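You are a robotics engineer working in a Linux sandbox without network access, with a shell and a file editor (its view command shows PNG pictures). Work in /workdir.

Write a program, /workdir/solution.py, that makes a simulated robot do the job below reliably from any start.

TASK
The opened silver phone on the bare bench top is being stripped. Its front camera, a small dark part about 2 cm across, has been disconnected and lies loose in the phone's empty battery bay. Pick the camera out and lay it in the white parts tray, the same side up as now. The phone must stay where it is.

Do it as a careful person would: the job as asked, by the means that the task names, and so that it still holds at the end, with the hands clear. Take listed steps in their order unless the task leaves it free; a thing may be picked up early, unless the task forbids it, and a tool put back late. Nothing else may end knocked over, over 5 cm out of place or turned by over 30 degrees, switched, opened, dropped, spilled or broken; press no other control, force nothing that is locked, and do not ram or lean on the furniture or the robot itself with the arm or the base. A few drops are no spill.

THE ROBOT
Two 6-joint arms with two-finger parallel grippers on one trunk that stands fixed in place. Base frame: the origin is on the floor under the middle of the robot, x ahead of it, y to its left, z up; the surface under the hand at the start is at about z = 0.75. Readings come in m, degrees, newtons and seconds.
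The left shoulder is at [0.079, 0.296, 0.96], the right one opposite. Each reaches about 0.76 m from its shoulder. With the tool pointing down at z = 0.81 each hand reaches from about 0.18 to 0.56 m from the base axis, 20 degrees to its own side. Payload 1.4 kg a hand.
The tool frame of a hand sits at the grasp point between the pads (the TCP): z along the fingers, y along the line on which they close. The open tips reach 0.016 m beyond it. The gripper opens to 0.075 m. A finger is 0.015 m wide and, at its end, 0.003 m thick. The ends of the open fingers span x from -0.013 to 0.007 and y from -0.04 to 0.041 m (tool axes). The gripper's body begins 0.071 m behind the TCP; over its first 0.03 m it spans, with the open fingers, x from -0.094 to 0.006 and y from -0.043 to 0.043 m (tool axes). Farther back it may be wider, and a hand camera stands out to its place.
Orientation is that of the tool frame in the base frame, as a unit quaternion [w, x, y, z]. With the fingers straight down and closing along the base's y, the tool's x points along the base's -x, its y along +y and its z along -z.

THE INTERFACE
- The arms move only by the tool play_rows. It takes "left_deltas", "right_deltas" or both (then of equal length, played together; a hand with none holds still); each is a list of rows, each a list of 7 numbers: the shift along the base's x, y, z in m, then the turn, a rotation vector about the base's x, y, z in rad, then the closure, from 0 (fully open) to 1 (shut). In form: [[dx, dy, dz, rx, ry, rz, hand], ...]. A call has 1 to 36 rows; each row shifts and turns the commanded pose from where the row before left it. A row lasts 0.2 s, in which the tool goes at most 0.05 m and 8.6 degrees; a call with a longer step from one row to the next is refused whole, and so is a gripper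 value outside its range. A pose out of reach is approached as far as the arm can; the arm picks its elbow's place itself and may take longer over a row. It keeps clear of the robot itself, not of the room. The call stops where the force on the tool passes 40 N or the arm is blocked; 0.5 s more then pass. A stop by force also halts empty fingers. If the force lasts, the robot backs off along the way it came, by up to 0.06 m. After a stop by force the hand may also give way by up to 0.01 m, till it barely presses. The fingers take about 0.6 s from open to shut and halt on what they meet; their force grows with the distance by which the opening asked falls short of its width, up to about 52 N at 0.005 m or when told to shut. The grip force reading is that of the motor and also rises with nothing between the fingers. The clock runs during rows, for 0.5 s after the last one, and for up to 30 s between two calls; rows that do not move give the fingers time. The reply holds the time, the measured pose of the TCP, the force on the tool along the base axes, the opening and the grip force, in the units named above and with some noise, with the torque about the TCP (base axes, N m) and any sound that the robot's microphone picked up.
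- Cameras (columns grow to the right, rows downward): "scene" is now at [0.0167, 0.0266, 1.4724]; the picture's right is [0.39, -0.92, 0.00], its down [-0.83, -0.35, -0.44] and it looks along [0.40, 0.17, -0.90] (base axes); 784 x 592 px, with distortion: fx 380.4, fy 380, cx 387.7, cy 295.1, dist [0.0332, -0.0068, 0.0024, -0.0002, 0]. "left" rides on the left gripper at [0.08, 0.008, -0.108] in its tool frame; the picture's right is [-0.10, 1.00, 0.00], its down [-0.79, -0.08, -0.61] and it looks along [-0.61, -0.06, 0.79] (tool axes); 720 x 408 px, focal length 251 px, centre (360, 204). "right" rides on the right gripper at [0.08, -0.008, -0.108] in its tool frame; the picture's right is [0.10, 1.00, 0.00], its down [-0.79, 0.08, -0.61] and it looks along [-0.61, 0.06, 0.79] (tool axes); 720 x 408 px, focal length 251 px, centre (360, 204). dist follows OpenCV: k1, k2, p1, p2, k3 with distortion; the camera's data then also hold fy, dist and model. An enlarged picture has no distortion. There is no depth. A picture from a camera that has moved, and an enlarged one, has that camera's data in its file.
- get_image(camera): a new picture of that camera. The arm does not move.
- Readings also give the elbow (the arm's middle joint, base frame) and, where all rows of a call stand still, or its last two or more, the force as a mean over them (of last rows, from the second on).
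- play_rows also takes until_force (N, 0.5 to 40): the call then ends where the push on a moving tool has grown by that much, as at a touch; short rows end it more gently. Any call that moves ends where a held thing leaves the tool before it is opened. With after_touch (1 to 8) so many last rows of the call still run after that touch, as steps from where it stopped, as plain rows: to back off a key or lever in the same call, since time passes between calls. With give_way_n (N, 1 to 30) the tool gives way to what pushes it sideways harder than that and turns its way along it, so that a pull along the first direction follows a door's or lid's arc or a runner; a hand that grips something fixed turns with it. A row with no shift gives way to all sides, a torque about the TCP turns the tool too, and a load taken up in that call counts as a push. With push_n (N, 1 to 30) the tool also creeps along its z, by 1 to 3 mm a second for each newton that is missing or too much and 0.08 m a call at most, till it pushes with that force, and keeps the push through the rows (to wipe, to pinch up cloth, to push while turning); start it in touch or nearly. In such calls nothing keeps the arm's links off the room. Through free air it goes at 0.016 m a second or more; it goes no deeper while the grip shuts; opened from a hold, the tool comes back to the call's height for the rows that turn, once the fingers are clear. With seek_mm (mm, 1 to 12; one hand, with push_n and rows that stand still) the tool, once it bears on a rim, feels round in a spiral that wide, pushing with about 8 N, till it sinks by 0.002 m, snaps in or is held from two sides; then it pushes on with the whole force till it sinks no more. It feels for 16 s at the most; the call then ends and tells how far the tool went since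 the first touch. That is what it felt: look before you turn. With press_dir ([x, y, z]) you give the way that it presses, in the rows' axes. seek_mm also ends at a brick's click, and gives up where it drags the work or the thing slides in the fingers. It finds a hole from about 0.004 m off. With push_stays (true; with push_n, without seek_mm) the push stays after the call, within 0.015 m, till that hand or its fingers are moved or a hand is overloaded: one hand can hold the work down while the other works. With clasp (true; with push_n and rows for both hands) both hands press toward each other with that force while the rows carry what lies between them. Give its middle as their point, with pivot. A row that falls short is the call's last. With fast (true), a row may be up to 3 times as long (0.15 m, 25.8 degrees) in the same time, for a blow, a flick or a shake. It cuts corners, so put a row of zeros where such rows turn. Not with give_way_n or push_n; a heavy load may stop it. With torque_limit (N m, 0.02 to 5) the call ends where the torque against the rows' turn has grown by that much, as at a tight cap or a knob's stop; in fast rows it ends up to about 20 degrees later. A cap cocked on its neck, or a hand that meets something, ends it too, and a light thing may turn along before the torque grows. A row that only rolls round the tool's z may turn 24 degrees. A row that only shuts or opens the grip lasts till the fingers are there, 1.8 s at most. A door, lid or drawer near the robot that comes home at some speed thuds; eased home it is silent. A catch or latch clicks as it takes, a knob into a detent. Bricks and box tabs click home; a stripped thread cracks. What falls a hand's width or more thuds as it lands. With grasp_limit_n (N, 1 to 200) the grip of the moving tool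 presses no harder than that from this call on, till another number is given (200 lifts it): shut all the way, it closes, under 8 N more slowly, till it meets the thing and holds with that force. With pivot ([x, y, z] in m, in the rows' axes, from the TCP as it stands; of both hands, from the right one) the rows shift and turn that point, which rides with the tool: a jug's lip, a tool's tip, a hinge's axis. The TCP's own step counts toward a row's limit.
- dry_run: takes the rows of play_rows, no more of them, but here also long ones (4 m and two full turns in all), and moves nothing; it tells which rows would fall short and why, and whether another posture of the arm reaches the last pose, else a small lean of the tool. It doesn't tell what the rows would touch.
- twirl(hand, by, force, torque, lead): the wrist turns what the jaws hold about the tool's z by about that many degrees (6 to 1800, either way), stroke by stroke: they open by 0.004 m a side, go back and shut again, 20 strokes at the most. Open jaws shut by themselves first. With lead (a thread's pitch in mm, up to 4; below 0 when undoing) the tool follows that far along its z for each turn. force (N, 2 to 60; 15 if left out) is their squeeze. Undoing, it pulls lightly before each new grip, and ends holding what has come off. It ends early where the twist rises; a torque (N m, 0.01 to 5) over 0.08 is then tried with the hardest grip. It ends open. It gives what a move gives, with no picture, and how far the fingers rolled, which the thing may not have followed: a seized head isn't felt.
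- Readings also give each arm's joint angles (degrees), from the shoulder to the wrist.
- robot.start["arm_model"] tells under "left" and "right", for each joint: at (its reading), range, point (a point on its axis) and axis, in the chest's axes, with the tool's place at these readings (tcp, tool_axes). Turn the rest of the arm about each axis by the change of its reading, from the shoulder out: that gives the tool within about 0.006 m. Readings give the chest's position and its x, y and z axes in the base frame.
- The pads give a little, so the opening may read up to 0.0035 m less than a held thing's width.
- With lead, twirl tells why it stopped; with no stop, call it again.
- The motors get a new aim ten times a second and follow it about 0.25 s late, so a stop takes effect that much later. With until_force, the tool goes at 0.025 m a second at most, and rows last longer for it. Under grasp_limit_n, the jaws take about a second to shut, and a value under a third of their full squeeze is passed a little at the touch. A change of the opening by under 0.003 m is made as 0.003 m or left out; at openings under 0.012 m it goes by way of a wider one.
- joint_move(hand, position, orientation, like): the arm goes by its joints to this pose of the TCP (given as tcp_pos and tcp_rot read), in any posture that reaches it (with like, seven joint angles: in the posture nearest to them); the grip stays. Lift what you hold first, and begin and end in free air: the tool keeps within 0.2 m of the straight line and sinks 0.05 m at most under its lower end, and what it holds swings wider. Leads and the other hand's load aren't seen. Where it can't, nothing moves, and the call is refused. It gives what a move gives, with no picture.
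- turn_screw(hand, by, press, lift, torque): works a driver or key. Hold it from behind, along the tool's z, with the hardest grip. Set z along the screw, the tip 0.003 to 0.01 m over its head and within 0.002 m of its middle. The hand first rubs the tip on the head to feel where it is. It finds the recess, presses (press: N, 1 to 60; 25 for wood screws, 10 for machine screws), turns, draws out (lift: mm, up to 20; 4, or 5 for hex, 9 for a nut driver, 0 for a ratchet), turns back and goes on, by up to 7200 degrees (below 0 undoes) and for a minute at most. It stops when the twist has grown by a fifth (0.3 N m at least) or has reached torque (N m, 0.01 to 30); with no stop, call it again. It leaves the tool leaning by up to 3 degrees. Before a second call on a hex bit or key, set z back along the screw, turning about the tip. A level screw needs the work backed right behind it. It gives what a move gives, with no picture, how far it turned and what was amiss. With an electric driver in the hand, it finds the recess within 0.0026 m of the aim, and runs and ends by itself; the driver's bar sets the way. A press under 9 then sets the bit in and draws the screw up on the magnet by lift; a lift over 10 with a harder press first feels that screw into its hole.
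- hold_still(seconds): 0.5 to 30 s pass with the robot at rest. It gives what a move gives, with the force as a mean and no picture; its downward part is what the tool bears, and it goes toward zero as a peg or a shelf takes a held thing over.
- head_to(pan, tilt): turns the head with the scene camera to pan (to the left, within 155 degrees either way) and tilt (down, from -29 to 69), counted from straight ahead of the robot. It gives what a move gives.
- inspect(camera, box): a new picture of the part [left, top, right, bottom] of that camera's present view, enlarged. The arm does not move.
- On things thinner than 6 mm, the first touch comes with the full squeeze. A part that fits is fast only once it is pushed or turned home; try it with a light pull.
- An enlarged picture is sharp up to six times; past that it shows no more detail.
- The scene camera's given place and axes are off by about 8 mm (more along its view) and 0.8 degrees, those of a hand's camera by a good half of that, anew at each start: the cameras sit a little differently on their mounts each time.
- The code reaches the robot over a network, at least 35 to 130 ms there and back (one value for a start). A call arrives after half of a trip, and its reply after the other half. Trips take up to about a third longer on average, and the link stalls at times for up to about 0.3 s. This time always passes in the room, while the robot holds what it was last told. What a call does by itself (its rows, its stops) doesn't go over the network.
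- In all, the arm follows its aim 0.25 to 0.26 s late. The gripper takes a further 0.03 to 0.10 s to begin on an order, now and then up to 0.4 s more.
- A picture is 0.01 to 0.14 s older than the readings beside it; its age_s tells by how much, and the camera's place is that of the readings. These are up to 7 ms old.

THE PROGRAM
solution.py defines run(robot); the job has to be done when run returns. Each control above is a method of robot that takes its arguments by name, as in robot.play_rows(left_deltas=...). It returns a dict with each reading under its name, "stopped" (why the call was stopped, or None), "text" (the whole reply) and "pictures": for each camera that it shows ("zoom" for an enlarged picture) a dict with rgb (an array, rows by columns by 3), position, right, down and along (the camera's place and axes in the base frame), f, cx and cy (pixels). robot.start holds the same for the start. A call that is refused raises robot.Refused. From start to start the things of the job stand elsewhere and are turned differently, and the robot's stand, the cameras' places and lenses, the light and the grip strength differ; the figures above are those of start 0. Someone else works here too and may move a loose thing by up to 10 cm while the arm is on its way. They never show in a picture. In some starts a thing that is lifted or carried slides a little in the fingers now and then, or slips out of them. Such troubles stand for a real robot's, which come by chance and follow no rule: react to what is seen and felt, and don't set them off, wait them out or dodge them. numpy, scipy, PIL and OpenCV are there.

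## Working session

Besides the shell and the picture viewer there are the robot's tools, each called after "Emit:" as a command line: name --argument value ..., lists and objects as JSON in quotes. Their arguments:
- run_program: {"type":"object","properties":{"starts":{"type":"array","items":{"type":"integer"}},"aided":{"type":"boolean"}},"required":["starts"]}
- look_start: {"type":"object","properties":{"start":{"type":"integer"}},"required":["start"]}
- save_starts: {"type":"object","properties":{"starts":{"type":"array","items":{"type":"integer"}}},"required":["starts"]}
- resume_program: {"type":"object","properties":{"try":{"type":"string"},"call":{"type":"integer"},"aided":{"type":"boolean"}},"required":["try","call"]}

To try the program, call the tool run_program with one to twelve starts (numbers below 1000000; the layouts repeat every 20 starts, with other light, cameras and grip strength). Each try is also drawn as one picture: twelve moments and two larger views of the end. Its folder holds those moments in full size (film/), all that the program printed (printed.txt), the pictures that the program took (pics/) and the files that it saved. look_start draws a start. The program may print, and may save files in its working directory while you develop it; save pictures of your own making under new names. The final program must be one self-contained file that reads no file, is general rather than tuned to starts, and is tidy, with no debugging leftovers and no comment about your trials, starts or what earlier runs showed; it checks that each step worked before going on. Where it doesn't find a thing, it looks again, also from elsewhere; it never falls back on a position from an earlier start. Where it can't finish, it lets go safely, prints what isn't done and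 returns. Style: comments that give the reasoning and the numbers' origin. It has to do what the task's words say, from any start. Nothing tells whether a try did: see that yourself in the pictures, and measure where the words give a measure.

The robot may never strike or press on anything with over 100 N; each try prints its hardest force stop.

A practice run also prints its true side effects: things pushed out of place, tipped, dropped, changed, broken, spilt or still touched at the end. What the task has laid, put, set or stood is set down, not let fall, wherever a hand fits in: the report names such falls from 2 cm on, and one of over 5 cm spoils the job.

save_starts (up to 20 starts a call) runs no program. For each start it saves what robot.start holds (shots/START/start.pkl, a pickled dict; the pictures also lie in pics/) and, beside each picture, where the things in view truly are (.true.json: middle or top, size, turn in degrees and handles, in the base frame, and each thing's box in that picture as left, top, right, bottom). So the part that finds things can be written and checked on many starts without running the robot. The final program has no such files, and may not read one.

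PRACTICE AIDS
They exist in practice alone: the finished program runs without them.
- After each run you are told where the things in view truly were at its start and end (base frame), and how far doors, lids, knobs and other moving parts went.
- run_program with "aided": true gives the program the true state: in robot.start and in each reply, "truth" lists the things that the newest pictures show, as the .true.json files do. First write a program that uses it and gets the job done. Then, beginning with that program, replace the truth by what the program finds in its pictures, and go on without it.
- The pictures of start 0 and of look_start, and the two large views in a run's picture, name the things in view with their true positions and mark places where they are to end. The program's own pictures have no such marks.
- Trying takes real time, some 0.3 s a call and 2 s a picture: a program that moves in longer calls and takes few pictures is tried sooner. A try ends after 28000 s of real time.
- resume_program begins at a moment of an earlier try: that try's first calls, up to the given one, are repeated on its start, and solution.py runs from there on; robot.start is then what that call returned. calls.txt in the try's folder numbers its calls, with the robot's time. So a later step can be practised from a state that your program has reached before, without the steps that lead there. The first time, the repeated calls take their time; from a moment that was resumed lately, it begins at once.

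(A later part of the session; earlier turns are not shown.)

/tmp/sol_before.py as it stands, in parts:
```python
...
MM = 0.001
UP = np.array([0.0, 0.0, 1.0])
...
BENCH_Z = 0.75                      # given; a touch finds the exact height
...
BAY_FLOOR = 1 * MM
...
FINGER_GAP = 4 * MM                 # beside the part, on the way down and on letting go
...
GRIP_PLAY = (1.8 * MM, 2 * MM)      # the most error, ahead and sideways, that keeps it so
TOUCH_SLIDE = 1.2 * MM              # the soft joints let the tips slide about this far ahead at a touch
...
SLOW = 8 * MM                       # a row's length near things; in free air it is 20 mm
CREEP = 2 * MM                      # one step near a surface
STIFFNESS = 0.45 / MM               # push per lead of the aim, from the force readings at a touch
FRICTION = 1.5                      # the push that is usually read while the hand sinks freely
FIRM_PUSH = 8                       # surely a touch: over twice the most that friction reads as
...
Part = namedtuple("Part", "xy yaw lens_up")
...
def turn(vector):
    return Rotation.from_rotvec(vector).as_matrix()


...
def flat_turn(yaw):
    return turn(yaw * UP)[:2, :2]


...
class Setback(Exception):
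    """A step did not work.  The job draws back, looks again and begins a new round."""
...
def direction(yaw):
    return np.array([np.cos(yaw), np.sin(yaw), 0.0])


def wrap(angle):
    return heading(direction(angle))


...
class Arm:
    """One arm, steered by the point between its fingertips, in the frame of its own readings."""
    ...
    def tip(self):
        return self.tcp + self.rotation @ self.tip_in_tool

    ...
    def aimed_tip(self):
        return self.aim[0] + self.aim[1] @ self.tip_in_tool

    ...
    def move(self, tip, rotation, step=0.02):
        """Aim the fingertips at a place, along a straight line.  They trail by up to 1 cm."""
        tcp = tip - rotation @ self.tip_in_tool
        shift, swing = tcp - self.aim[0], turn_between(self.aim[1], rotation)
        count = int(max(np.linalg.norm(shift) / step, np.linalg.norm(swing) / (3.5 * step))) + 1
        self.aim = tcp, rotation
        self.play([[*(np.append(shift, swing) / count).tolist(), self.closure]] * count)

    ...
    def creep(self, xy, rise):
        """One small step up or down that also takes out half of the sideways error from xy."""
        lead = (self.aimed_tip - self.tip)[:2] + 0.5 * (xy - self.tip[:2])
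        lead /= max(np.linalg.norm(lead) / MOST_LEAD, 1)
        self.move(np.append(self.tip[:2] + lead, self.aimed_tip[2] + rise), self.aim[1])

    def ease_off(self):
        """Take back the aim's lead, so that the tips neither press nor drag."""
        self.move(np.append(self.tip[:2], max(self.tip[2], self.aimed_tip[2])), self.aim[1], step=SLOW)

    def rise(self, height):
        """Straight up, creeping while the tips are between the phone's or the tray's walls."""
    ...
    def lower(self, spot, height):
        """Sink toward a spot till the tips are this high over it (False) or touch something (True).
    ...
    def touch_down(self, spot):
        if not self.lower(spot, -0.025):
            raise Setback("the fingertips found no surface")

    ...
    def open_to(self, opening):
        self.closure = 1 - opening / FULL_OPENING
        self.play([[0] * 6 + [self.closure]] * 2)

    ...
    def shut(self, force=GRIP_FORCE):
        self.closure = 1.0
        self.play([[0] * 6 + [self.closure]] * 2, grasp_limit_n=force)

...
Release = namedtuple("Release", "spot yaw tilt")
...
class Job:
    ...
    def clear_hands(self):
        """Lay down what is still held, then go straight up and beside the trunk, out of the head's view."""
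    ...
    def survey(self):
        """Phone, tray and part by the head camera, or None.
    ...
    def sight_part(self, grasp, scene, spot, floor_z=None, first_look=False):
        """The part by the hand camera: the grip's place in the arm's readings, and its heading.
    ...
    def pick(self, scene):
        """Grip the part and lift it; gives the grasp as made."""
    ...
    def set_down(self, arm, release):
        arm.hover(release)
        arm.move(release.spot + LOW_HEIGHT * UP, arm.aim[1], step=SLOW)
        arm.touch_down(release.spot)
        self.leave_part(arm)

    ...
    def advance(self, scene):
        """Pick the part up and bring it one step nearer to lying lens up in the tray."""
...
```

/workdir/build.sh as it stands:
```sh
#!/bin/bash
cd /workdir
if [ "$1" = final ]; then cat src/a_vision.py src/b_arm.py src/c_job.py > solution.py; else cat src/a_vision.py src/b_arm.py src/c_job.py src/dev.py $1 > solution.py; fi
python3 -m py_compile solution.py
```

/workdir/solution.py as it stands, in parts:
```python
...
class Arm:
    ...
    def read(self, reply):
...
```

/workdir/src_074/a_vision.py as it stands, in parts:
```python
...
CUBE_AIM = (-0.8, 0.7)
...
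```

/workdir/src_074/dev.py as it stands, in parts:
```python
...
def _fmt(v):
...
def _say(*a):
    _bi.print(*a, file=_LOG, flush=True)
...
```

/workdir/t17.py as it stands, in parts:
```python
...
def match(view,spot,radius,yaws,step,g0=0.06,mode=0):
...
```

```bash
cd /workdir && cat > src/exp21.py <<'EOF'

def run(robot):
    s = robot.start
    print({k: s[k] for k in s if k.startswith("left_") and "elbow" not in k})
    print(s.get("text", "")[:400])
    r = robot.inspect(camera="left", box=[240, 87, 480, 223])
    print(" ".join("%s %s %.0f" % (t["name"][-6:], _fmt(np.array(t["centre"])), t["yaw"]) for t in r.get("truth", []) if t["name"] == "front camera" or (t["name"] == "opened phone" and t["centre"][2] < 0.77)))
EOF
./build.sh src/exp21.py; ls -la runs/075_start146
```

```text
total 1536
drwxr-xr-x   4 agent agent    4096 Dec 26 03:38 .
drwxr-xr-x 214 agent agent   12288 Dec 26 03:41 ..
-rw-r--r--   1 agent agent    2850 Jan  1  1970 calls.txt
drwxr-xr-x   2 agent agent    4096 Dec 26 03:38 film
-rw-r--r--   1 agent agent 1480807 Jan  1  1970 film.png
drwxr-xr-x   2 agent agent    4096 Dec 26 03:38 pics
-rw-r--r--   1 agent agent     103 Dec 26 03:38 printed.txt
-rw-r--r--   1 agent agent   55949 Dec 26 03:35 solution.py
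```

Emit:
resume_program --try "075_start146" --call 57 --aided true

```text
start 146: the program ran to its end; ended at 54 s after 1 calls; force stops 0; side effects: none; picture: runs/079_start146/film.png
truly, at the start (base frame, m): front camera middle [0.476, 0.049, 0.753], turned -90.0 degrees; white parts tray top [0.447, -0.21, 0.753], turned -165.0 degrees; opened phone middle [0.48, 0.04, 0.753], turned -90.0 degrees; fan dial middle [0.566, 0.481, 0.951], turned to 0.0 degrees (shut 0.0, open 120.0); table fan middle [0.601, 0.474, 0.935], turned -90.0 degrees; parts tray middle [0.447, -0.21, 0.757], turned -165.0 degrees; tilting fan head middle [0.597, 0.439, 1.157], turned to -0.0 degrees (shut 0.0, open 30.0); fan rotor middle [0.597, 0.409, 1.156], turned to -0.2 degrees (shut 0.0, open 360.0); speaker module middle [0.43, 0.02, 0.753], turned -90.0 degrees; warming plate switch middle [0.595, 0.725, 0.782], turned to -12.0 degrees (shut -12.0, open 12.0); mobile phone middle [0.67, 0.642, 0.754], turned -88.0 degrees; logic board middle [0.49, 0.032, 0.753], turned -90.0 degrees; warming plate dial middle [0.588, 0.78, 0.78], turned to 0.0 degrees (shut 0.0, open 120.0); rear camera middle [0.541, 0.02, 0.753], turned -90.0 degrees
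truly, at the end (base frame, m): front camera middle [0.478, 0.044, 0.753], turned -90.0 degrees; white parts tray top [0.447, -0.21, 0.753], turned -165.0 degrees; opened phone middle [0.481, 0.033, 0.753], turned -92.0 degrees; logic board middle [0.49, 0.024, 0.753], turned -92.0 degrees; phone screw middle [0.449, 0.021, 0.753], turned -92.0 degrees; phone screw middle [0.51, 0.003, 0.753], turned -92.0 degrees; phone screw middle [0.531, 0.019, 0.753], turned -92.0 degrees; phone screw middle [0.442, 0.006, 0.753], turned -92.0 degrees; speaker module middle [0.43, 0.015, 0.753], turned -92.0 degrees; phone screw middle [0.418, 0.025, 0.753], turned -92.0 degrees; parts tray middle [0.447, -0.21, 0.757], turned -165.0 degrees; speaker module middle [0.699, 0.206, 0.8], turned -85.0 degrees; opened phone middle [0.747, 0.23, 0.8], turned -85.0 degrees; logic board middle [0.757, 0.222, 0.799], turned -85.0 degrees; mobile phone middle [0.76, 0.224, 0.786], turned -88.0 degrees; opened phone middle [0.759, 0.227, 0.793], turned -82.0 degrees
truly, parts that move: fan dial turns from 0 (shut) to 120 (open) degrees: 0 at the start, 0 to 0 on the way, 0 at the end; tilting fan head turns from 0 (shut) to 30 (open) degrees: -0 at the start, -0 to -0 on the way, -0 at the end; fan rotor turns from 0 (shut) to 360 (open) degrees: -0.2 at the start, -0.2 to -0.2 on the way, -0.2 at the end; warming plate switch turns from -12 (shut) to 12 (open) degrees: -12 at the start, -12 to -12 on the way, -12 at the end; warming plate dial turns from 0 (shut) to 120 (open) degrees: 0 at the start, 0 to 0 on the way, 0 at the end; tweezer arm turns from 0 (shut) to 3 (open) degrees: 3.2 at the start, 3.2 to 3.2 on the way, 3.2 at the end
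{'left_tcp_pos': [0.481, 0.0408, 0.78], 'left_tcp_rot': [0.123, -0.013, 0.992, -0.022], 'left_wrist_force': [0.1, -0.4, 1.6], 'left_mean force': [1.09, -0.62, 1.6], 'left_moment': [-0.04, 0.01, -0.03], 'left_opening': 0.0, 'left_grip_force': 9.7, 'left_joint angles': [30.7, 55.5, 0.0, 68.2, 42.9, 95.2, 31.7]}
time: 54.4
left_tcp_pos: [0.481, 0.0408, 0.78]
left_tcp_rot: [0.123, -0.013, 0.992, -0.022]
left_wrist_force: [0.1, -0.4, 1.6]
left_mean force: [1.09, -0.62, 1.6]
left_moment: [-0.04, 0.01, -0.03]
left_opening: 0.0
left_grip_force: 9.7
left_joint angles: [30.7, 55.5, 0.0, 68.2, 42.9, 95.2, 31.7]
left_elbow: [0.264, 0.1791, 1.11]
right_tcp_pos: [0.2663, -0.3094, 0.9459]
right_tcp_rot: [-0.002, 0.00
camera [478.0, 44.0, 753.0] -90  phone [481.0, 33.0, 753.0] -92
```

```bash
cd /workdir && for i in 9 10 11 12 13 14 15 16 17; do echo "=== exp$i $(stat -c %y src/exp$i.py | cut -c12-16) $(wc -l < src/exp$i.py)"; head -c 700 src/exp$i.py; echo; done
```

```text
=== exp9 19:43 29

_grips=grips
def _exp(robot):
    global grips
    import builtins
    job=Job(robot)
    turns=[0,30,45,90,135,150,180,-135,-90,-60,-45,-15,0]
    in_tray=int(abs(robot.start["left_tcp_pos"][0]*1e4))%2
    out=[]
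    for t,nt in zip(turns,turns[1:]):
        try:
            job.clear_hands(); scene=job.survey()
            grips=lambda up: [cube_grip(np.radians(t),0)]
            arms=job.arms; job.arms=arms[:1]
            try: grasp=job.pick(scene); arm=grasp.arm
            finally: job.arms=arms
            op=arm.opening
            if in_tray: rel=tray_release(arm,scene.tray,release_tilts(grasp))
            else:
                xy=scene.phone.xy+[-0.03,0.1]; rel=Release(np.append(
=== exp10 22:40 11

def _exp(robot):
    arm=Arm(robot,"left"); arm.closure=1-0.017/0.075
    def T():
        r=robot.inspect(camera="left",box=[300,120,420,188]); t=[t for t in r["truth"] if t["name"]=="front camera"]
        return "%s %s t%s"%(_fmt(np.array(t[0]["centre"])),t[0]["yaw"],t[0].get("tilt")) if t else None
    print(T())
    for w in (14.5,11.5,8.5):
        arm.open_to(w*MM); print(w,_fmt(arm.tip),"%.1f"%(arm.opening*1e3),arm._r["left_grip_force"],arm.push,T())
    arm.shut(); print(_fmt(arm.tip),"%.1f"%(arm.opening*1e3),arm._r["left_grip_force"],T())
_run=_exp

=== exp11 21:43 48

def _exp(robot):
    global GRIP_AIM, GRIP_RANGE
    job=Job(robot); rng=np.random.default_rng(int(abs(robot.start["left_tcp_pos"][0]*1e4+robot.start["right_tcp_pos"][1]*1e6)))
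    GRIP_RANGE=(-3*MM,5*MM)
    scene=None; out=[]
    for n in range(N_GRIPS):
        how=HOWS[n%len(HOWS)]
        try:
            if scene is None:
                job.clear_hands(); scene=job.survey()
                if scene is None or not scene.part.lens_up or part_margin(scene.part,scene.bay)<0: break
                grasp=choose_grasp(job.arms,scene,[]); arm=grasp.arm
                if grasp.grip.turn: break
                grasp,spot=job.approach(grasp,scene)
            GRIP_AIM=rng.uniform(*AIMS)*MM
   
=== exp12 23:08 50

_att=attitude; WING_UP=0
def attitude(yaw,tilt):
    return turn(yaw*UP)@turn([-np.radians(WING_UP),0,0])@_att(0,tilt)
def _exp(robot):
    global WING_UP, GRIP_RANGE
    job=Job(robot); rng=np.random.default_rng(int(abs(robot.start["left_tcp_pos"][0]*1e4+robot.start["right_tcp_pos"][1]*1e6)))
    GRIP_RANGE=(-1.5*MM,4*MM)
    scene=None; out={}; home=None
    for n in range(N_GRIPS):
        key=SETS[n%len(SETS)]; WING_UP,aim,how=key
        try:
            if scene is None:
                job.clear_hands(); scene=job.survey()
                if scene is None or not scene.part.lens_up or part_margin(scene.part,scene.bay)<-1*MM: break
                grasp=choose_grasp(job.arms,scene,[]);
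=== exp13 23:49 56

_att=attitude; WING_UP=0
def attitude(yaw,tilt):
    return turn(yaw*UP)@turn([-np.radians(WING_UP),0,0])@_att(0,tilt)
def _exp(robot):
    global WING_UP, GRIP_RANGE
    job=Job(robot); rng=np.random.default_rng(int(abs(robot.start["left_tcp_pos"][0]*1e4+robot.start["right_tcp_pos"][1]*1e6)))
    GRIP_RANGE=(-2*MM,3*MM)
    scene=None; out={}; n=0
    for _ in range(2*N_GRIPS):
        if n>=N_GRIPS: break
        key=SETS[n%len(SETS)]; aim,how=key
        try:
            if scene is None:
                WING_UP=0; job.missed.clear(); job.clear_hands(); scene=job.survey()
                if scene is None: break
                if not scene.part.lens_up: job.advance(scene); scene=None; co
=== exp14 02:58 55

_att=attitude; WING_UP=0
def attitude(yaw,tilt):
    return turn(yaw*UP)@turn([-np.radians(WING_UP),0,0])@_att(0,tilt)
def _exp(robot):
    global WING_UP
    job=Job(robot); rng=np.random.default_rng(int(abs(robot.start["left_tcp_pos"][0]*1e4+robot.start["right_tcp_pos"][1]*1e6)))
    scene=None; out={}; n=0
    for _ in range(2*N_GRIPS):
        if n>=N_GRIPS: break
        key=SETS[n%len(SETS)]; aim,how=key
        try:
            if scene is None:
                WING_UP=0; job.missed.clear(); job.clear_hands(); scene=job.survey()
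                if scene is None: break
                if not scene.part.lens_up: job.advance(scene); scene=None; continue
                grasp=job.pick(sc
=== exp15 02:41 1
ROUNDS = 4

=== exp16 02:49 31

def run(robot):
    robot = _Spy(robot)
    job = Job(robot)
    job.clear_hands()
    scene = job.survey()
    rng = np.random.default_rng(int(abs(scene.tray.xy[0] * 1e4 + scene.part.xy[1] * 1e5)))
    data = []
    for arm in job.arms:
        arm.open_to(0.01)
        n = 0
        for k in range(60):
            a, r = rng.uniform(0, 2 * np.pi), (0.0 if k < 3 else rng.uniform(0.02, 0.11))
            tray = scene.tray._replace(xy=scene.tray.xy + r * direction(a)[:2] + rng.normal(0, 0.01, 2))
            if k == 3:
                tray = tray._replace(xy=scene.part.xy)
            if tray.xy[0] > 0.57 or tray.xy[1] > 0.25:
                continue
            release = tray_release(arm, 
=== exp17 02:52 15

def run(robot):
    print("left", robot.start["left_tcp_pos"], robot.start["left_elbow"])
    robot.head_to(pan=20, tilt=50)
    def fan():
        r = robot.get_image(camera="scene")
        print([(t["name"], t["centre"], t.get("angle", t.get("value"))) for t in r["truth"] if "fan" in t["name"] and "dial" not in t["name"]])
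    fan()
    robot.hold_still(seconds=8)
    fan()
    job = Job(robot)
    job.clear_hands()
    fan()
    robot.hold_still(seconds=3)
    fan()
```

```bash
cd /workdir && cat > t43.py <<'EOF'
import glob, re, numpy as np, collections
rows = []
for d in sorted(glob.glob("runs/0*_start*")):
    try: txt = open(d + "/dev.txt").read(); src = open(d + "/solution.py").read()
    except OSError: continue
    m = re.search(r"^CUBE_AIM = \((.*?), (.*?)\)", src, re.M)
    last = None; cube = True; tipz = None; n = 0
    for l in txt.splitlines():
        if l.startswith("   choose_grasp Grasp"): g0 = " g0)" in l
        if l.startswith("   choose_grasp room"): cube = "cube" in l and g0 and "floor 1 " in l
        s = re.match(r"sight_part tip-spot \[(.*?), (.*?), (.*?)\]", l)
        if s: last = [float(x) for x in s.groups()]
        s = re.match(r"touch_down tip \[(.*?), (.*?), (.*?)\]", l)
        if s: tipz = float(s[3])
        s = re.match(r"shut tip \[(.*?), (.*?), (.*?)\] open (\S+) grip (\S+)", l)
        if s and last and cube and tipz:
            n += 1
            rows.append((d, m.groups() if m else None, last, float(s[3]) - tipz, float(s[4]), float(s[5])))
            last = None
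by = collections.Counter((r[0][5:8], r[1]) for r in rows)
print(sorted(by.items()))
print(len(rows))
EOF
python3 t43.py; grep -n "CUBE_AIM\|def cube_grip" -A0 src_0*/c_job.py src_0*/a_vision.py | head -20
```

```text
[(('007', None), 1), (('008', None), 7), (('009', None), 3), (('013', None), 4), (('014', None), 4), (('016', None), 15), (('017', None), 13), (('018', None), 8), (('019', None), 14), (('020', None), 3), (('023', None), 1), (('029', None), 4), (('030', None), 3), (('031', None), 2), (('032', None), 10), (('033', None), 4), (('036', None), 6), (('037', None), 10), (('038', None), 10), (('041', None), 5), (('044', None), 3), (('047', None), 3), (('048', None), 6), (('051', None), 39), (('052', None), 33), (('054', None), 5), (('057', None), 58), (('058', None), 35), (('059', None), 71), (('060', None), 42), (('061', None), 54), (('063', None), 6), (('066', None), 2), (('070', ('-0.8', '0.7')), 3), (('071', ('-0.8', '0.7')), 3), (('073', ('-0.8', '0.7')), 2), (('076', ('-0.8', '0.7')), 1)]
493
src_046/c_job.py:27:def cube_grip(turn, handicap):
--
src_053/c_job.py:27:def cube_grip(turn, handicap):
--
src_062/c_job.py:27:def cube_grip(turn, handicap):
--
src_064/c_job.py:27:def cube_grip(turn, handicap):
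--
src_074/c_job.py:27:def cube_grip(turn, handicap):
--
src_074/c_job.py:31:    middle = flat_turn(turn) @ CUBE_AIM
--
src_074/a_vision.py:77:CUBE_AIM = (-0.8, 0.7)
```

```bash
cd /workdir && cat src/exp14.py; echo; for r in 051 052 057 058 059 060 061 071 072 073; do d=$(ls -d runs/${r}_* | head -1); echo "== $r $(ls -d runs/${r}_* | wc -l) $(grep -E '^(SETS|HOWS|AIMS|N_GRIPS)' $d/solution.py | tr '\n' ' ' | cut -c1-300)"; done; cat runs/073_start43/printed.txt | head -20
```

```text
_att=attitude; WING_UP=0
def attitude(yaw,tilt):
    return turn(yaw*UP)@turn([-np.radians(WING_UP),0,0])@_att(0,tilt)
def _exp(robot):
    global WING_UP
    job=Job(robot); rng=np.random.default_rng(int(abs(robot.start["left_tcp_pos"][0]*1e4+robot.start["right_tcp_pos"][1]*1e6)))
    scene=None; out={}; n=0
    for _ in range(2*N_GRIPS):
        if n>=N_GRIPS: break
        key=SETS[n%len(SETS)]; aim,how=key
        try:
            if scene is None:
                WING_UP=0; job.missed.clear(); job.clear_hands(); scene=job.survey()
                if scene is None: break
                if not scene.part.lens_up: job.advance(scene); scene=None; continue
                grasp=job.pick(scene); arm=grasp.arm
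                home=tray_release(arm,scene.tray,release_tilts(grasp))
                job.set_down(arm,home)
                if grasp.grip.turn: scene=None; continue
                z=arm.tip[2]; home=home._replace(spot=arm.tip); arm.rise(0.016)
                scene=scene._replace(part=Part((home.spot-arm.offset)[:2],home.yaw,True)); grasp=grasp._replace(yaw=home.yaw,tilt=home.tilt)
                spot,y=job.sight_part(grasp,scene,home.spot,z); grasp=grasp._replace(yaw=y)
            WING_UP=rng.uniform(-2,2)
            grasp=grasp._replace(grip=grasp.grip._replace(middle=(aim,CUBE_AIM[1])))
            arm.move(spot+0.014*UP+np.append(rng.uniform(-1.5,1.5,2)*MM,0),arm.skew.T@attitude(grasp.yaw+rng.normal()*0.04,grasp.tilt))
            spot,_=job.sight_part(grasp,scene,spot,z)
            job.straddle(grasp,scene,spot); spot=arm.tip; z=spot[2]
            grasp=grasp._replace(grip=grasp.grip._replace(middle=(0,0)))
            s0,y0=job.sight_part(grasp,scene,spot,z); F=turn(grasp.yaw*UP); rel=(arm.tip-s0)@F; t0=arm.tip
            if True:
                if how=="push": arm.move(arm.aimed_tip-4*MM*UP,arm.aim[1])
                if how=="step": arm.open_to(12*MM)
                if how=="slow": arm.shut(5)
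                t1=arm.tip; push=arm.push; n+=1
                arm.shut(); o=arm.opening
                try: s1,y1=job.sight_part(grasp,scene,s0,z); rel1=(arm.tip-s1)@F
                except Setback: s1=None
                _say("GRIP",key,"open %.1f"%(o*1e3),"rel",_fmt(rel),"tipmove",_fmt((t1-t0)@F),"push %.1f"%push,"after",_fmt(rel1) if s1 is not None else None,"dyaw %.0f"%np.degrees(wrap(y1-y0)) if s1 is not None else "","roll %.1f"%WING_UP)
                out.setdefault(key,[]).append(int(o>7*MM))
                if s1 is None or o<7*MM: arm.open_to(18*MM); scene=None; continue
                if np.linalg.norm((arm.tip-home.spot)[:2])>15*MM or abs(wrap(y1-home.yaw))>0.3:
                    arm.rise(0.012); arm.move(home.spot+0.012*UP,arm.skew.T@attitude(home.yaw,grasp.tilt)); arm.touch_down(home.spot)
                    s1=np.append(arm.tip[:2],z); y1=home.yaw
                arm.open_to(grasp.grip.width+2*FINGER_GAP)
            else: s1,y1=s0,y0
            arm.ease_off(); arm.move(arm.aimed_tip+0.018*UP,arm.aim[1],step=SLOW)
            scene=scene._replace(part=Part((s1-arm.offset)[:2],y1,True))
            spot,y=job.sight_part(grasp,scene,s1,z)
            scene=scene._replace(part=Part((spot-arm.offset)[:2],y,True)); grasp=grasp._replace(yaw=y)
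        except Setback as e:
            _say("SETBACK",e); scene=None
    print("; ".join("%s %d/%d"%(k,sum(v),len(v)) for k,v in out.items()))
N_GRIPS=45; SETS=[(CUBE_AIM[0],"")]
_run=_exp

== 051 4 N_GRIPS=20; HOWS=["plain","ease","step","slow","ease8"]; AIMS=(-1.5,2.5) 
== 052 2 N_GRIPS=30; HOWS=["hard"]; AIMS=(-0.5,1.5) 
== 057 3 N_GRIPS=30; SETS=[(-5,1.3,""),(5,1.3,""),(-5,-1.7,""),(-5,1.3,"slow"),(-5,1.3,"up")] 
== 058 4 N_GRIPS=36; SETS=[(0,0,""),(4,0,""),(4,-1,"")] 
== 059 3 N_GRIPS=45; SETS=[(0.5,""),(-2.5,""),(-4,"")] 
== 060 4 N_GRIPS=45; SETS=[(-CUBE_SETBACK,"")] 
== 061 3 N_GRIPS=45; SETS=[(-CUBE_SETBACK,"")] 
== 071 3 
== 072 1 
== 073 2 
Looking again: test: carry fails
Looking again: test: the way back fails
The front camera lies in the parts tray, lens up.
```

```bash
cd /workdir && cat > t44.py <<'EOF'
import glob, re, numpy as np, sys
rows = []
for d in sorted(glob.glob("runs/0*_start*")):
    try: txt = open(d + "/dev.txt").read()
    except OSError: continue
    for l in txt.splitlines():
        m = re.match(r"GRIP (.*?) open (\S+) rel \[(.*?), (.*?), (.*?)\](.*)", l)
        if m: rows.append((d[5:8], m[1], float(m[2]), float(m[3]), float(m[4]), m[6]))
print(len(rows), sorted(set(r[0] for r in rows)))
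sel = [r for r in rows if r[0] >= "057"]
x = np.array([r[3] for r in sel]); y = np.array([r[4] for r in sel]); o = np.array([r[2] for r in sel])
for lo in np.arange(-6, 3, 0.75):
    k = (x >= lo) & (x < lo + 0.75)
    print("x %.2f n %3d  miss(<7) %d  wide(>12) %d  10.2-12: %d" % (lo, k.sum(), (o[k] < 7).sum(), (o[k] > 12).sum(), ((o[k] > 10.2) & (o[k] <= 12)).sum()))
for r in sel:
    if r[2] < 7 or r[2] > 12: print(r)
EOF
python3 t44.py | cut -c1-190
```

```text
612 ['051', '052', '057', '058', '059', '060', '061']
x -6.00 n   1  miss(<7) 0  wide(>12) 0  10.2-12: 0
x -5.25 n   0  miss(<7) 0  wide(>12) 0  10.2-12: 0
x -4.50 n   5  miss(<7) 1  wide(>12) 0  10.2-12: 0
x -3.75 n  19  miss(<7) 0  wide(>12) 0  10.2-12: 3
x -3.00 n  52  miss(<7) 1  wide(>12) 0  10.2-12: 4
x -2.25 n  89  miss(<7) 0  wide(>12) 0  10.2-12: 16
x -1.50 n 104  miss(<7) 1  wide(>12) 0  10.2-12: 19
x -0.75 n  89  miss(<7) 3  wide(>12) 0  10.2-12: 13
x 0.00 n  65  miss(<7) 0  wide(>12) 0  10.2-12: 9
x 0.75 n  30  miss(<7) 5  wide(>12) 0  10.2-12: 6
x 1.50 n  41  miss(<7) 3  wide(>12) 0  10.2-12: 2
x 2.25 n  33  miss(<7) 2  wide(>12) 0  10.2-12: 0
('057', "(-5, 1.3, 'up')", 0.0, 2.1, -0.5, ' tipmove [-3.4, 1.4, 2.2] push 0.3 after [3.9, -7.1, 4.2] dyaw 4')
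('057', "(-5, -1.7, '')", 0.0, -0.5, -0.5, ' tipmove [0.0, 0.0, 0.0] push 1.0 after None ')
('057', "(-5, 1.3, 'up')", 0.0, 2.4, -0.8, ' tipmove [-0.1, 0.2, 0.1] push -0.9 after [2.4, -1.2, 1.1] dyaw 2')
('057', "(-5, 1.3, 'up')", 0.0, 2.1, -0.5, ' tipmove [-0.8, -0.0, 0.3] push -1.3 after None ')
('058', "(4, 0, '')", 0.0, 1.3, 0.0, ' tipmove [0.0, 0.0, 0.0] push 1.8 after None ')
('058', "(4, -1, '')", 0.0, 1.0, -0.2, ' tipmove [0.0, 0.0, 0.0] push 0.3 after [2.3, 4.8, 0.4] dyaw -8')
('058', "(4, -1, '')", 0.0, 2.7, 1.3, ' tipmove [0.0, 0.0, 0.0] push 2.7 after [4.8, 4.3, -0.7] dyaw -2')
('058', "(4, -1, '')", 0.0, 1.3, 0.1, ' tipmove [0.0, 0.0, 0.0] push 0.7 after [0.7, 1.8, -0.5] dyaw 0')
('059', "(-4, '')", 0.0, -3.8, 0.0, ' tipmove [0.0, 0.0, 0.0] push -0.7 after None  roll -0.4')
('059', "(0.5, '')", 0.0, -0.1, 0.6, ' tipmove [0.0, 0.0, 0.0] push 0.3 after [3.1, -2.1, 3.8] dyaw 2 roll -0.3')
('059', "(0.5, '')", 0.0, 1.5, 0.7, ' tipmove [0.0, 0.0, 0.0] push 3.3 after None  roll 1.6')
('060', "(-2.2, '')", 0.0, 0.9, -2.1, ' tipmove [0.0, 0.0, 0.0] push -0.5 after [0.4, -2.1, 0.3] dyaw -2 roll -1.6')
('060', "(-2.2, '')", 0.0, -2.6, -0.9, ' tipmove [0.0, 0.0, 0.0] push 3.3 after None  roll -1.8')
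('060', "(-2.2, '')", 0.0, 0.9, -1.7, ' tipmove [0.0, 0.0, 0.0] push -1.0 after [3.6, -0.0, 2.2] dyaw 2 roll -0.3')
('061', "(-2.2, '')", 0.0, -0.1, -0.5, ' tipmove [0.0, 0.0, 0.0] push -0.1 after [3.7, 2.4, 3.2] dyaw 0 roll -0.2')
('061', "(-2.2, '')", 0.0, -1.4, 0.1, ' tipmove [0.0, 0.0, 0.0] push 2.8 after [-0.2, -2.7, 2.7] dyaw 16 roll 0.2')
```

```bash
cd /workdir && cat >> t44.py <<'EOF'
print()
sel = [r for r in sel if -4.5 < r[3] < 1.0 and "up" not in r[1]]
p = np.array([float(re.search(r"push (\S+)", r[5])[1]) for r in sel]); o = np.array([r[2] for r in sel]); y = np.array([r[4] for r in sel])
for lo in np.arange(-2, 6, 1.0):
    k = (p >= lo) & (p < lo + 1)
    print("push %.0f n %3d miss %d  askew %d" % (lo, k.sum(), (o[k] < 7).sum(), (o[k] > 10.2).sum()))
for lo in np.arange(-3, 3, 0.75):
    k = (y >= lo) & (y < lo + .75)
    print("y %.2f n %3d miss %d  askew %d" % (lo, k.sum(), (o[k] < 7).sum(), (o[k] > 10.2).sum()))
aft = [(r, re.search(r"after \[(.*?), (.*?), (.*?)\]", r[5])) for r in sel if r[2] > 7]
a = np.array([[float(v) for v in m.groups()] + [r[3], r[4], r[2]] for r, m in aft if m])
print("rise of the tip in good closings, percentiles", np.percentile(a[:, 2], [5, 25, 50, 75, 90, 95, 99]))
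print("x change", np.percentile(a[:, 0] - a[:, 3], [1, 5, 25, 50, 75, 95, 99]))
print(np.histogram(a[:, 5], np.arange(7, 12.1, 0.4)))
import collections
for run in ("051", "052", "057"):
    c = collections.defaultdict(list)
    for r in rows:
        if r[0] == run: c[r[1]].append(r[2])
    for k, v in c.items(): print(run, k, len(v), "miss", sum(np.array(v) < 7), "askew", sum(np.array(v) > 10.2), np.round(np.median(v), 1))
EOF
python3 t44.py | sed -n '/^$/,$p' | cut -c1-190; ls runs | cut -c1-3 | uniq | tail -22 | tr '\n' ' '
```

```text
push -2 n   1 miss 0  askew 0
push -1 n  17 miss 4  askew 0
push 0 n  56 miss 1  askew 9
push 1 n 102 miss 1  askew 16
push 2 n 121 miss 1  askew 20
push 3 n  82 miss 1  askew 11
push 4 n  31 miss 0  askew 4
push 5 n  12 miss 0  askew 1
y -3.00 n   0 miss 0  askew 0
y -2.25 n   3 miss 2  askew 0
y -1.50 n  25 miss 1  askew 0
y -0.75 n 128 miss 2  askew 7
y 0.00 n 175 miss 3  askew 24
y 0.75 n  88 miss 0  askew 31
y 1.50 n  15 miss 0  askew 4
y 2.25 n   0 miss 0  askew 0
rise of the tip in good closings, percentiles [-0.2    0.2    0.4    0.8    1.5    1.8    2.575]
x change [-2.6   -1.    -0.2    0.1    0.4    1.175  2.175]
(array([  0,   0,   0,   0,   3, 116, 228,  13,  63,   3,   0,   0]), array([ 7. ,  7.4,  7.8,  8.2,  8.6,  9. ,  9.4,  9.8, 10.2, 10.6, 11. ,
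       11.4, 11.8]))
051 plain 9 miss 0 askew 0 9.5
051 ease 9 miss 0 askew 1 9.6
051 step 8 miss 0 askew 0 9.6
051 slow 7 miss 0 askew 0 9.6
051 ease8 6 miss 0 askew 0 9.6
052 hard 33 miss 1 askew 2 9.5
057 (-5, 1.3, '') 12 miss 0 askew 0 9.5
057 (5, 1.3, '') 12 miss 0 askew 0 9.5
057 (-5, -1.7, '') 11 miss 1 askew 0 9.5
057 (-5, 1.3, 'slow') 12 miss 0 askew 0 9.7
057 (-5, 1.3, 'up') 11 miss 3 askew 0 9.5
058 059 060 061 062 063 064 065 066 067 068 069 070 071 072 073 074 075 076 077 078 079 
```

```bash
cd /workdir && for n in 017 024 039 053 065 091 103 113; do echo -n "$n "; cut -c1-150 runs/075_start146/pics/${n}_zoom.json; echo; done; cat touchstat.py | head -40
```

```text
017 {"position": [0.3779, 0.0581, 0.8733], "right": [0.0742, 0.9972, 0.0041], "down": [0.6449, -0.0511, 0.7626], "along": [0.7607, -0.0539, -0.6469], "f":

024 {"position": [0.3787, 0.0539, 0.8693], "right": [0.0732, 0.9973, -0.0059], "down": [0.632, -0.0418, 0.7738], "along": [0.7715, -0.0604, -0.6333], "f":

039 {"position": [0.3774, 0.0525, 0.8582], "right": [0.0725, 0.9972, -0.0175], "down": [0.6157, -0.031, 0.7873], "along": [0.7846, -0.0678, -0.6163], "f":

053 {"position": [0.3744, 0.0536, 0.8669], "right": [0.0726, 0.9974, -0.0017], "down": [0.6397, -0.0453, 0.7672], "along": [0.7651, -0.0568, -0.6414], "f"

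065 {"position": [0.3754, 0.0535, 0.8604], "right": [0.0713, 0.9974, -0.0091], "down": [0.6286, -0.0378, 0.7768], "along": [0.7745, -0.0612, -0.6296], "f"

091 {"position": [0.3797, 0.0512, 0.8854], "right": [0.0681, 0.9975, -0.0206], "down": [0.6288, -0.0268, 0.7771], "along": [0.7746, -0.0659, -0.629], "f":

103 {"position": [0.3785, 0.0498, 0.8676], "right": [0.0721, 0.9971, -0.0229], "down": [0.6251, -0.0273, 0.7801], "along": [0.7772, -0.0705, -0.6253], "f"

113 {"position": [0.3789, 0.0495, 0.8595], "right": [0.0718, 0.9972, -0.022], "down": [0.6264, -0.0279, 0.779], "along": [0.7762, -0.0697, -0.6266], "f": 

import re,glob,sys,numpy as np
pat=re.compile(r"move (\w) tip \[(.*?)\] lead \[(.*?)\] open (\S+) Fz (\S+)")
D=[]
for f in sorted(sum([glob.glob(f"runs/{p}_start*/dev.txt") for p in sys.argv[1:]],[])):
    seq=[];prev=None
    for l in open(f):
        m=pat.search(l)
        if m:
            tip=np.array(eval(m[2]));lead=np.array(eval(m[3]));aim=tip[2]-lead[2]
            if prev is not None and abs(aim-prev+2)<0.25: seq.append((tip[2],lead[2],float(m[5])))
            else:
                if seq: last=seq
                seq=[]
            prev=aim
        elif l.startswith("touch_down"):
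            D.append((f[5:16],np.array(last)))
free=[];cont=[]
for n,s in D:
    if len(s)<5: continue
    zf=s[-1,0]
    if zf>770: continue
    fr=s[s[:,0]>zf+2.2]; c=s[s[:,0]<zf+0.7]
    if len(fr)>3: free.append((n,fr[:,2].max(),((fr[1:,2]+fr[:-1,2])/2).max(),fr[-4:,2].mean()))
    cont.append((n,c[:,2]))
import collections
by=collections.defaultdict(list)
for n,a,b,c in free: by[n].append((a,b,c))
for n,v in by.items():
    v=np.array(v); cs=[c for m,c in cont if m==n and len(c)>=3]
    print(n,len(v),"free max %.1f max2 %.1f mean %.1f"%(v[:,0].max(),v[:,1].max(),v[:,2].mean()),"contact steps",[np.round(np.mean([c[i] for c in cs if len(c)>i]),1).item() for i in range(5) if any(len(c)>i for c in cs)])
```

```bash
cd /workdir && cat > src/exp22.py <<'EOF'

_att = attitude; WING_UP = 0
def attitude(yaw, tilt):
    return turn(yaw * UP) @ turn([-np.radians(WING_UP), 0, 0]) @ _att(0, tilt)
KEEP = 1
_pressed = {}
def _lower(self, spot, height):
    lowest, stalled = self.tip[2], 0
    while self.tip[2] > spot[2] + height:
        self.creep(spot[:2], -CREEP)
        stalled += 1
        if self.tip[2] < lowest - (0.8 + 0.2 * stalled) * MM:
            lowest, stalled = self.tip[2], 0
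            self.friction = max(0.7 * self.friction + 0.3 * self.push, FRICTION)
        stuck = stalled >= (3 if self.tip[2] < spot[2] + 1 * MM else 5)
        if stuck and self.push > self.friction + 2 or self.push > FIRM_PUSH:
            _pressed.update(z=self.tip[2], push=self.push, lead=self.tip[2] - self.aimed_tip[2])
            if KEEP < 9:
                self.move(self.aimed_tip + (self.push - self.friction - KEEP) / STIFFNESS * UP, self.aim[1])
            return True
    return False
Arm.lower = _lower

def _exp(robot):
    global WING_UP, KEEP
    job = Job(robot)
    rng = np.random.default_rng(int(abs(robot.start["left_tcp_pos"][0] * 1e4 + robot.start["right_tcp_pos"][1] * 1e6)))
    scene = None; out = {}; n = 0
    for _ in range(2 * N_GRIPS):
        if n >= N_GRIPS: break
        key = SETS[n % len(SETS)]; keep, how = key
        try:
            if scene is None:
                WING_UP = 0; KEEP = 1; job.missed.clear(); job.clear_hands(); scene = job.survey()
                if scene is None: break
                if not scene.part.lens_up: job.advance(scene); scene = None; continue
                grasp = job.pick(scene); arm = grasp.arm
                xy = scene.bay.xy + flat_turn(scene.bay.yaw) @ (0, 2 * MM)
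                home = Release(np.append(xy, BENCH_Z + BAY_FLOOR) + arm.offset, scene.phone.yaw + np.clip(wrap(grasp.grip.turn), -0.8, 0.8), grasp.tilt)
                if abs(wrap(home.yaw)) > 1.5: home = home._replace(yaw=home.yaw + np.pi)
                job.set_down(arm, home)
                if grasp.grip.turn: scene = None; continue
                z = arm.tip[2]; home = home._replace(spot=arm.tip); arm.rise(0.016)
                scene = scene._replace(part=Part((home.spot - arm.offset)[:2], home.yaw, True)); grasp = grasp._replace(yaw=home.yaw)
                spot, y = job.sight_part(grasp, scene, home.spot, z); grasp = grasp._replace(yaw=y)
            WING_UP = rng.uniform(-2, 2); KEEP = keep
            grasp = grasp._replace(grip=grasp.grip._replace(middle=CUBE_AIM))
            arm.move(spot + 0.014 * UP + np.append(rng.uniform(-1.5, 1.5, 2) * MM, 0), arm.skew.T @ attitude(grasp.yaw + rng.normal() * 0.03, grasp.tilt))
            allowance = TOUCH_SLIDE * direction(grasp.yaw); F = turn(grasp.yaw * UP)
            for _k in range(5):
                arm.lower(spot - allowance, 0.01)
                spot, _ = job.sight_part(grasp, scene, spot, z)
                arm.touch_down(spot - allowance)
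                spot, y0 = job.sight_part(grasp, scene, spot, floor_z=arm.tip[2])
                error = arm.tip - spot
                if np.all(np.abs((error @ F)[:2]) < GRIP_PLAY): break
                allowance += 0.8 * error; arm.rise(0.01)
            else: raise Setback("no straddle")
            z = _pressed["z"] + 0.3 * MM; t0 = arm.tip; push = arm.push; lead = (arm.tip - arm.aimed_tip) @ F; n += 1
            rel = error @ F + np.append(CUBE_AIM, 0) * MM
            grasp = grasp._replace(grip=grasp.grip._replace(middle=(0, 0)))
            arm.shut(how); o = arm.opening; t1 = arm.tip; gf = arm._r[arm.hand + "_grip_force"]
            try: s1, y1 = job.sight_part(grasp, scene, spot, z); rel1 = (arm.tip - s1) @ F
            except Setback: s1 = None
            _say("GRIP2", dict(keep=keep, how=how, open=round(o * 1e3, 1), rel=_fmt(rel), lead=_fmt(lead), push=push, pressed=_pressed["push"],
                               floated=round((t0[2] - _pressed["z"]) * 1e3, 1), move=_fmt((t1 - t0) @ F), after=_fmt(rel1) if s1 is not None else None,
                               grip=gf, roll=round(WING_UP, 1), tries=_k + 1, tilt=grasp.tilt))
            out.setdefault(key, []).append(int(o > 7 * MM)); KEEP = 1
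            if s1 is None or o < 7 * MM: arm.open_to(18 * MM); scene = None; continue
            if np.any(np.abs(((arm.tip - home.spot) @ F)[:2]) > (12 * MM, 3 * MM)) or abs(wrap(y1 - home.yaw)) > 0.15:
                arm.rise(0.012); arm.move(home.spot + 0.012 * UP, arm.skew.T @ attitude(home.yaw, grasp.tilt)); arm.touch_down(home.spot)
                s1 = np.append(arm.tip[:2], z); y1 = home.yaw
            arm.open_to(grasp.grip.width + 2 * FINGER_GAP)
            arm.ease_off(); arm.move(arm.aimed_tip + 0.018 * UP, arm.aim[1], step=SLOW)
            scene = scene._replace(part=Part((s1 - arm.offset)[:2], y1, True))
            spot, y = job.sight_part(grasp, scene, s1, z)
            scene = scene._replace(part=Part((spot - arm.offset)[:2], y, True)); grasp = grasp._replace(yaw=y)
        except Setback as e:
            _say("SETBACK", e); scene = None
    job.clear_hands()
    print("; ".join("%s %d/%d" % (k, sum(v), len(v)) for k, v in out.items()))
N_GRIPS = 36; SETS = [(-2, 12), (-2, 7), (-2, 3), (9, 12), (9, 7), (9, 3)]
_run = _exp
EOF
./build.sh src/exp22.py
```

```text
(no output)
```

Emit:
run_program --starts '[6,26,1,3]' --aided true

```text
start 6: the program ran to its end; ended at 989 s after 1254 calls; force stops 1, the hardest at 40 N; side effects: none; picture: runs/080_start6/film.png
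truly, at the start (base frame, m): front camera middle [0.476, 0.049, 0.753], turned -90.0 degrees; white parts tray top [0.447, -0.21, 0.753], turned -165.0 degrees; opened phone middle [0.48, 0.04, 0.753], turned -90.0 degrees; parts tray middle [0.447, -0.21, 0.757], turned -165.0 degrees; fan dial middle [0.567, 0.481, 0.951], turned to 0.0 degrees (shut 0.0, open 120.0); speaker module middle [0.43, 0.02, 0.753], turned -90.0 degrees; logic board middle [0.489, 0.032, 0.753], turned -90.0 degrees; fan rotor middle [0.597, 0.408, 1.156], turned to -0.8 degrees (shut 0.0, open 360.0); tilting fan head middle [0.597, 0.438, 1.157], turned to -0.0 degrees (shut 0.0, open 30.0); table fan middle [0.601, 0.473, 0.935], turned -90.0 degrees; rear camera middle [0.541, 0.02, 0.753], turned -90.0 degrees; tweezer arm middle [0.759, -0.186, 0.792], turned to 3.2 degrees (shut 0.0, open 3.0); curved tweezers middle [0.769, -0.189, 0.787], turned -5.0 degrees
truly, at the end (base frame, m): front camera middle [0.478, 0.055, 0.753], turned -96.0 degrees; white parts tray top [0.447, -0.21, 0.753], turned -165.0 degrees; opened phone middle [0.479, 0.043, 0.753], turned -90.0 degrees; parts tray middle [0.447, -0.21, 0.757], turned -165.0 degrees; speaker module middle [0.429, 0.024, 0.753], turned -90.0 degrees; phone screw middle [0.447, 0.03, 0.753], turned -90.0 degrees; table fan middle [0.601, 0.473, 0.935], turned -90.0 degrees; phone screw middle [0.44, 0.015, 0.753], turned -90.0 degrees; fan rotor middle [0.597, 0.408, 1.156], turned to -0.8 degrees (shut 0.0, open 360.0); tilting fan head middle [0.597, 0.438, 1.157], turned to -0.0 degrees (shut 0.0, open 30.0); logic board middle [0.489, 0.034, 0.753], turned -90.0 degrees; phone screw middle [0.509, 0.015, 0.753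], turned -90.0 degrees
truly, parts that move: fan dial turns from 0 (shut) to 120 (open) degrees: 0 at the start, 0 to 0 on the way, 0 at the end; fan rotor turns from 0 (shut) to 360 (open) degrees: -0.8 at the start, -0.8 to -0.8 on the way, -0.8 at the end; tilting fan head turns from 0 (shut) to 30 (open) degrees: -0 at the start, -0 to -0 on the way, -0 at the end; tweezer arm turns from 0 (shut) to 3 (open) degrees: 3.2 at the start, 3.2 to 3.2 on the way, 3.2 at the end
(-2, 12) 6/6; (-2, 7) 6/6; (-2, 3) 6/6; (9, 12) 5/5; (9, 7) 6/6; (9, 3) 6/6

start 26: the program ran to its end; ended at 1109 s after 1329 calls; force stops 0; side effects: none; picture: runs/080_start26/film.png
truly, at the start (base frame, m): front camera middle [0.476, 0.049, 0.753], turned -90.0 degrees; white parts tray top [0.447, -0.21, 0.753], turned -165.0 degrees; opened phone middle [0.48, 0.04, 0.753], turned -90.0 degrees; speaker module middle [0.43, 0.02, 0.753], turned -90.0 degrees; logic board middle [0.49, 0.032, 0.753], turned -90.0 degrees; parts tray middle [0.447, -0.21, 0.757], turned -165.0 degrees; opened phone middle [0.747, 0.23, 0.8], turned -85.0 degrees; mobile phone middle [0.76, 0.224, 0.786], turned -88.0 degrees; table fan middle [0.601, 0.474, 0.935], turned -90.0 degrees; fan rotor middle [0.597, 0.409, 1.156], turned to -0.2 degrees (shut 0.0, open 360.0); tilting fan head middle [0.597, 0.439, 1.157], turned to -0.0 degrees (shut 0.0, open 30.0)
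truly, at the end (base frame, m): front camera middle [0.481, 0.047, 0.753], turned -91.0 degrees; white parts tray top [0.447, -0.21, 0.753], turned -165.0 degrees; opened phone middle [0.482, 0.044, 0.753], turned -90.0 degrees; parts tray middle [0.447, -0.21, 0.757], turned -165.0 degrees; speaker module middle [0.432, 0.024, 0.753], turned -90.0 degrees; phone screw middle [0.45, 0.031, 0.753], turned -90.0 degrees; phone screw middle [0.443, 0.016, 0.753], turned -90.0 degrees; table fan middle [0.601, 0.474, 0.935], turned -90.0 degrees; logic board middle [0.491, 0.035, 0.753], turned -90.0 degrees; fan rotor middle [0.597, 0.409, 1.156], turned to -0.2 degrees (shut 0.0, open 360.0); tilting fan head middle [0.597, 0.439, 1.157], turned to -0.0 degrees (shut 0.0, open 30.0); phone screw middle [0.512, 0.015, 0.753], turned -90.0 degrees
truly, parts that move: fan rotor turns from 0 (shut) to 360 (open) degrees: -0.2 at the start, -0.2 to -0.2 on the way, -0.2 at the end; tilting fan head turns from 0 (shut) to 30 (open) degrees: -0 at the start, -0 to -0 on the way, -0 at the end; tweezer arm turns from 0 (shut) to 3 (open) degrees: 3.2 at the start, 3.2 to 3.2 on the way, 3.2 at the end
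(-2, 12) 6/6; (-2, 7) 6/6; (-2, 3) 6/6; (9, 12) 6/6; (9, 7) 6/6; (9, 3) 6/6

start 1: the program ran to its end; ended at 1016 s after 1200 calls; force stops 0; side effects: none; picture: runs/080_start1/film.png
truly, at the start (base frame, m): front camera middle [0.426, 0.099, 0.753], turned -90.0 degrees; white parts tray top [0.337, -0.108, 0.753], turned -27.0 degrees; opened phone middle [0.43, 0.09, 0.753], turned -90.0 degrees; parts tray middle [0.337, -0.108, 0.757], turned -27.0 degrees; speaker module middle [0.38, 0.07, 0.753], turned -90.0 degrees; logic board middle [0.439, 0.082, 0.753], turned -90.0 degrees; rear camera middle [0.491, 0.07, 0.753], turned -90.0 degrees; speaker module middle [0.649, 0.256, 0.8], turned -85.0 degrees; opened phone middle [0.697, 0.28, 0.8], turned -85.0 degrees; logic board middle [0.707, 0.273, 0.799], turned -85.0 degrees; tweezer arm middle [0.709, -0.136, 0.792], turned to 3.2 degrees (shut 0.0, open 3.0); opened phone middle [0.709, 0.278, 0.793], turned -81.0 degrees; mobile phone middle [0.71, 0.274, 0.786], turned -88.0 degrees; logic board middle [0.72, 0.271, 0.792], turned -81.0 degrees; table fan middle [0.551, 0.524, 0.935], turned -90.0 degrees; fan rotor middle [0.547, 0.46, 1.156], turned to -0.2 degrees (shut 0.0, open 360.0)
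truly, at the end (base frame, m): front camera middle [0.426, 0.097, 0.753], turned -90.0 degrees; white parts tray top [0.337, -0.108, 0.753], turned -27.0 degrees; opened phone middle [0.426, 0.091, 0.753], turned -101.0 degrees; parts tray middle [0.337, -0.108, 0.757], turned -27.0 degrees; speaker module middle [0.373, 0.081, 0.753], turned -101.0 degrees; phone screw middle [0.393, 0.084, 0.753], turned -101.0 degrees; phone screw middle [0.383, 0.07, 0.753], turned -101.0 degrees; logic board middle [0.434, 0.081, 0.753], turned -101.0 degrees; phone screw middle [0.451, 0.058, 0.753], turned -101.0 degrees; fan rotor middle [0.547, 0.46, 1.156], turned to -0.2 degrees (shut 0.0, open 360.0); table fan middle [0.551, 0.524, 0.935], turned -90.0 degrees; rear camera middle [0.482, 0.06, 0.753], turned -101.0 degrees; tilting fan head middle [0.547, 0.489, 1.157], turned to -0.0 degrees (shut 0.0, open 30.0); speaker module middle [0.649, 0.256, 0.8], turned -85.0 degrees
truly, parts that move: tweezer arm turns from 0 (shut) to 3 (open) degrees: 3.2 at the start, 3.2 to 3.2 on the way, 3.2 at the end; fan rotor turns from 0 (shut) to 360 (open) degrees: -0.2 at the start, -0.2 to -0.2 on the way, -0.2 at the end; tilting fan head turns from 0 (shut) to 30 (open) degrees: -0 at the start, -0 to -0 on the way, -0 at the end
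(-2, 12) 6/6; (-2, 7) 6/6; (-2, 3) 6/6; (9, 12) 6/6; (9, 7) 6/6; (9, 3) 6/6

start 3: the program ran to its end; ended at 1402 s after 1690 calls; force stops 1, the hardest at 40 N; side effects: none; picture: runs/080_start3/film.png
truly, at the start (base frame, m): front camera middle [0.526, 0.099, 0.753], turned -90.0 degrees; white parts tray top [0.459, -0.085, 0.753], turned 34.0 degrees; opened phone middle [0.53, 0.09, 0.753], turned -90.0 degrees; speaker module middle [0.48, 0.07, 0.753], turned -90.0 degrees; logic board middle [0.539, 0.082, 0.753], turned -90.0 degrees; parts tray middle [0.459, -0.085, 0.757], turned 34.0 degrees
truly, at the end (base frame, m): front camera middle [0.534, 0.096, 0.753], turned -90.0 degrees; white parts tray top [0.459, -0.085, 0.753], turned 34.0 degrees; opened phone middle [0.542, 0.087, 0.753], turned -92.0 degrees; parts tray middle [0.459, -0.085, 0.757], turned 34.0 degrees; speaker module middle [0.491, 0.069, 0.753], turned -92.0 degrees; phone screw middle [0.51, 0.075, 0.753], turned -92.0 degrees; phone screw middle [0.503, 0.06, 0.753], turned -92.0 degrees; fan dial middle [0.616, 0.531, 0.951], turned to 0.0 degrees (shut 0.0, open 120.0); logic board middle [0.551, 0.079, 0.753], turned -92.0 degrees; phone screw middle [0.572, 0.058, 0.753], turned -92.0 degrees; table fan middle [0.651, 0.524, 0.935], turned -90.0 degrees
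truly, parts that move: fan dial turns from 0 (shut) to 120 (open) degrees: 0 at the start, 0 to 0 on the way, 0 at the end; tweezer arm turns from 0 (shut) to 3 (open) degrees: 3.2 at the start, 3.2 to 3.2 on the way, 3.2 at the end
(-2, 12) 5/5; (-2, 7) 6/6; (-2, 3) 6/6; (9, 12) 5/6; (9, 7) 6/6; (9, 3) 6/6
```

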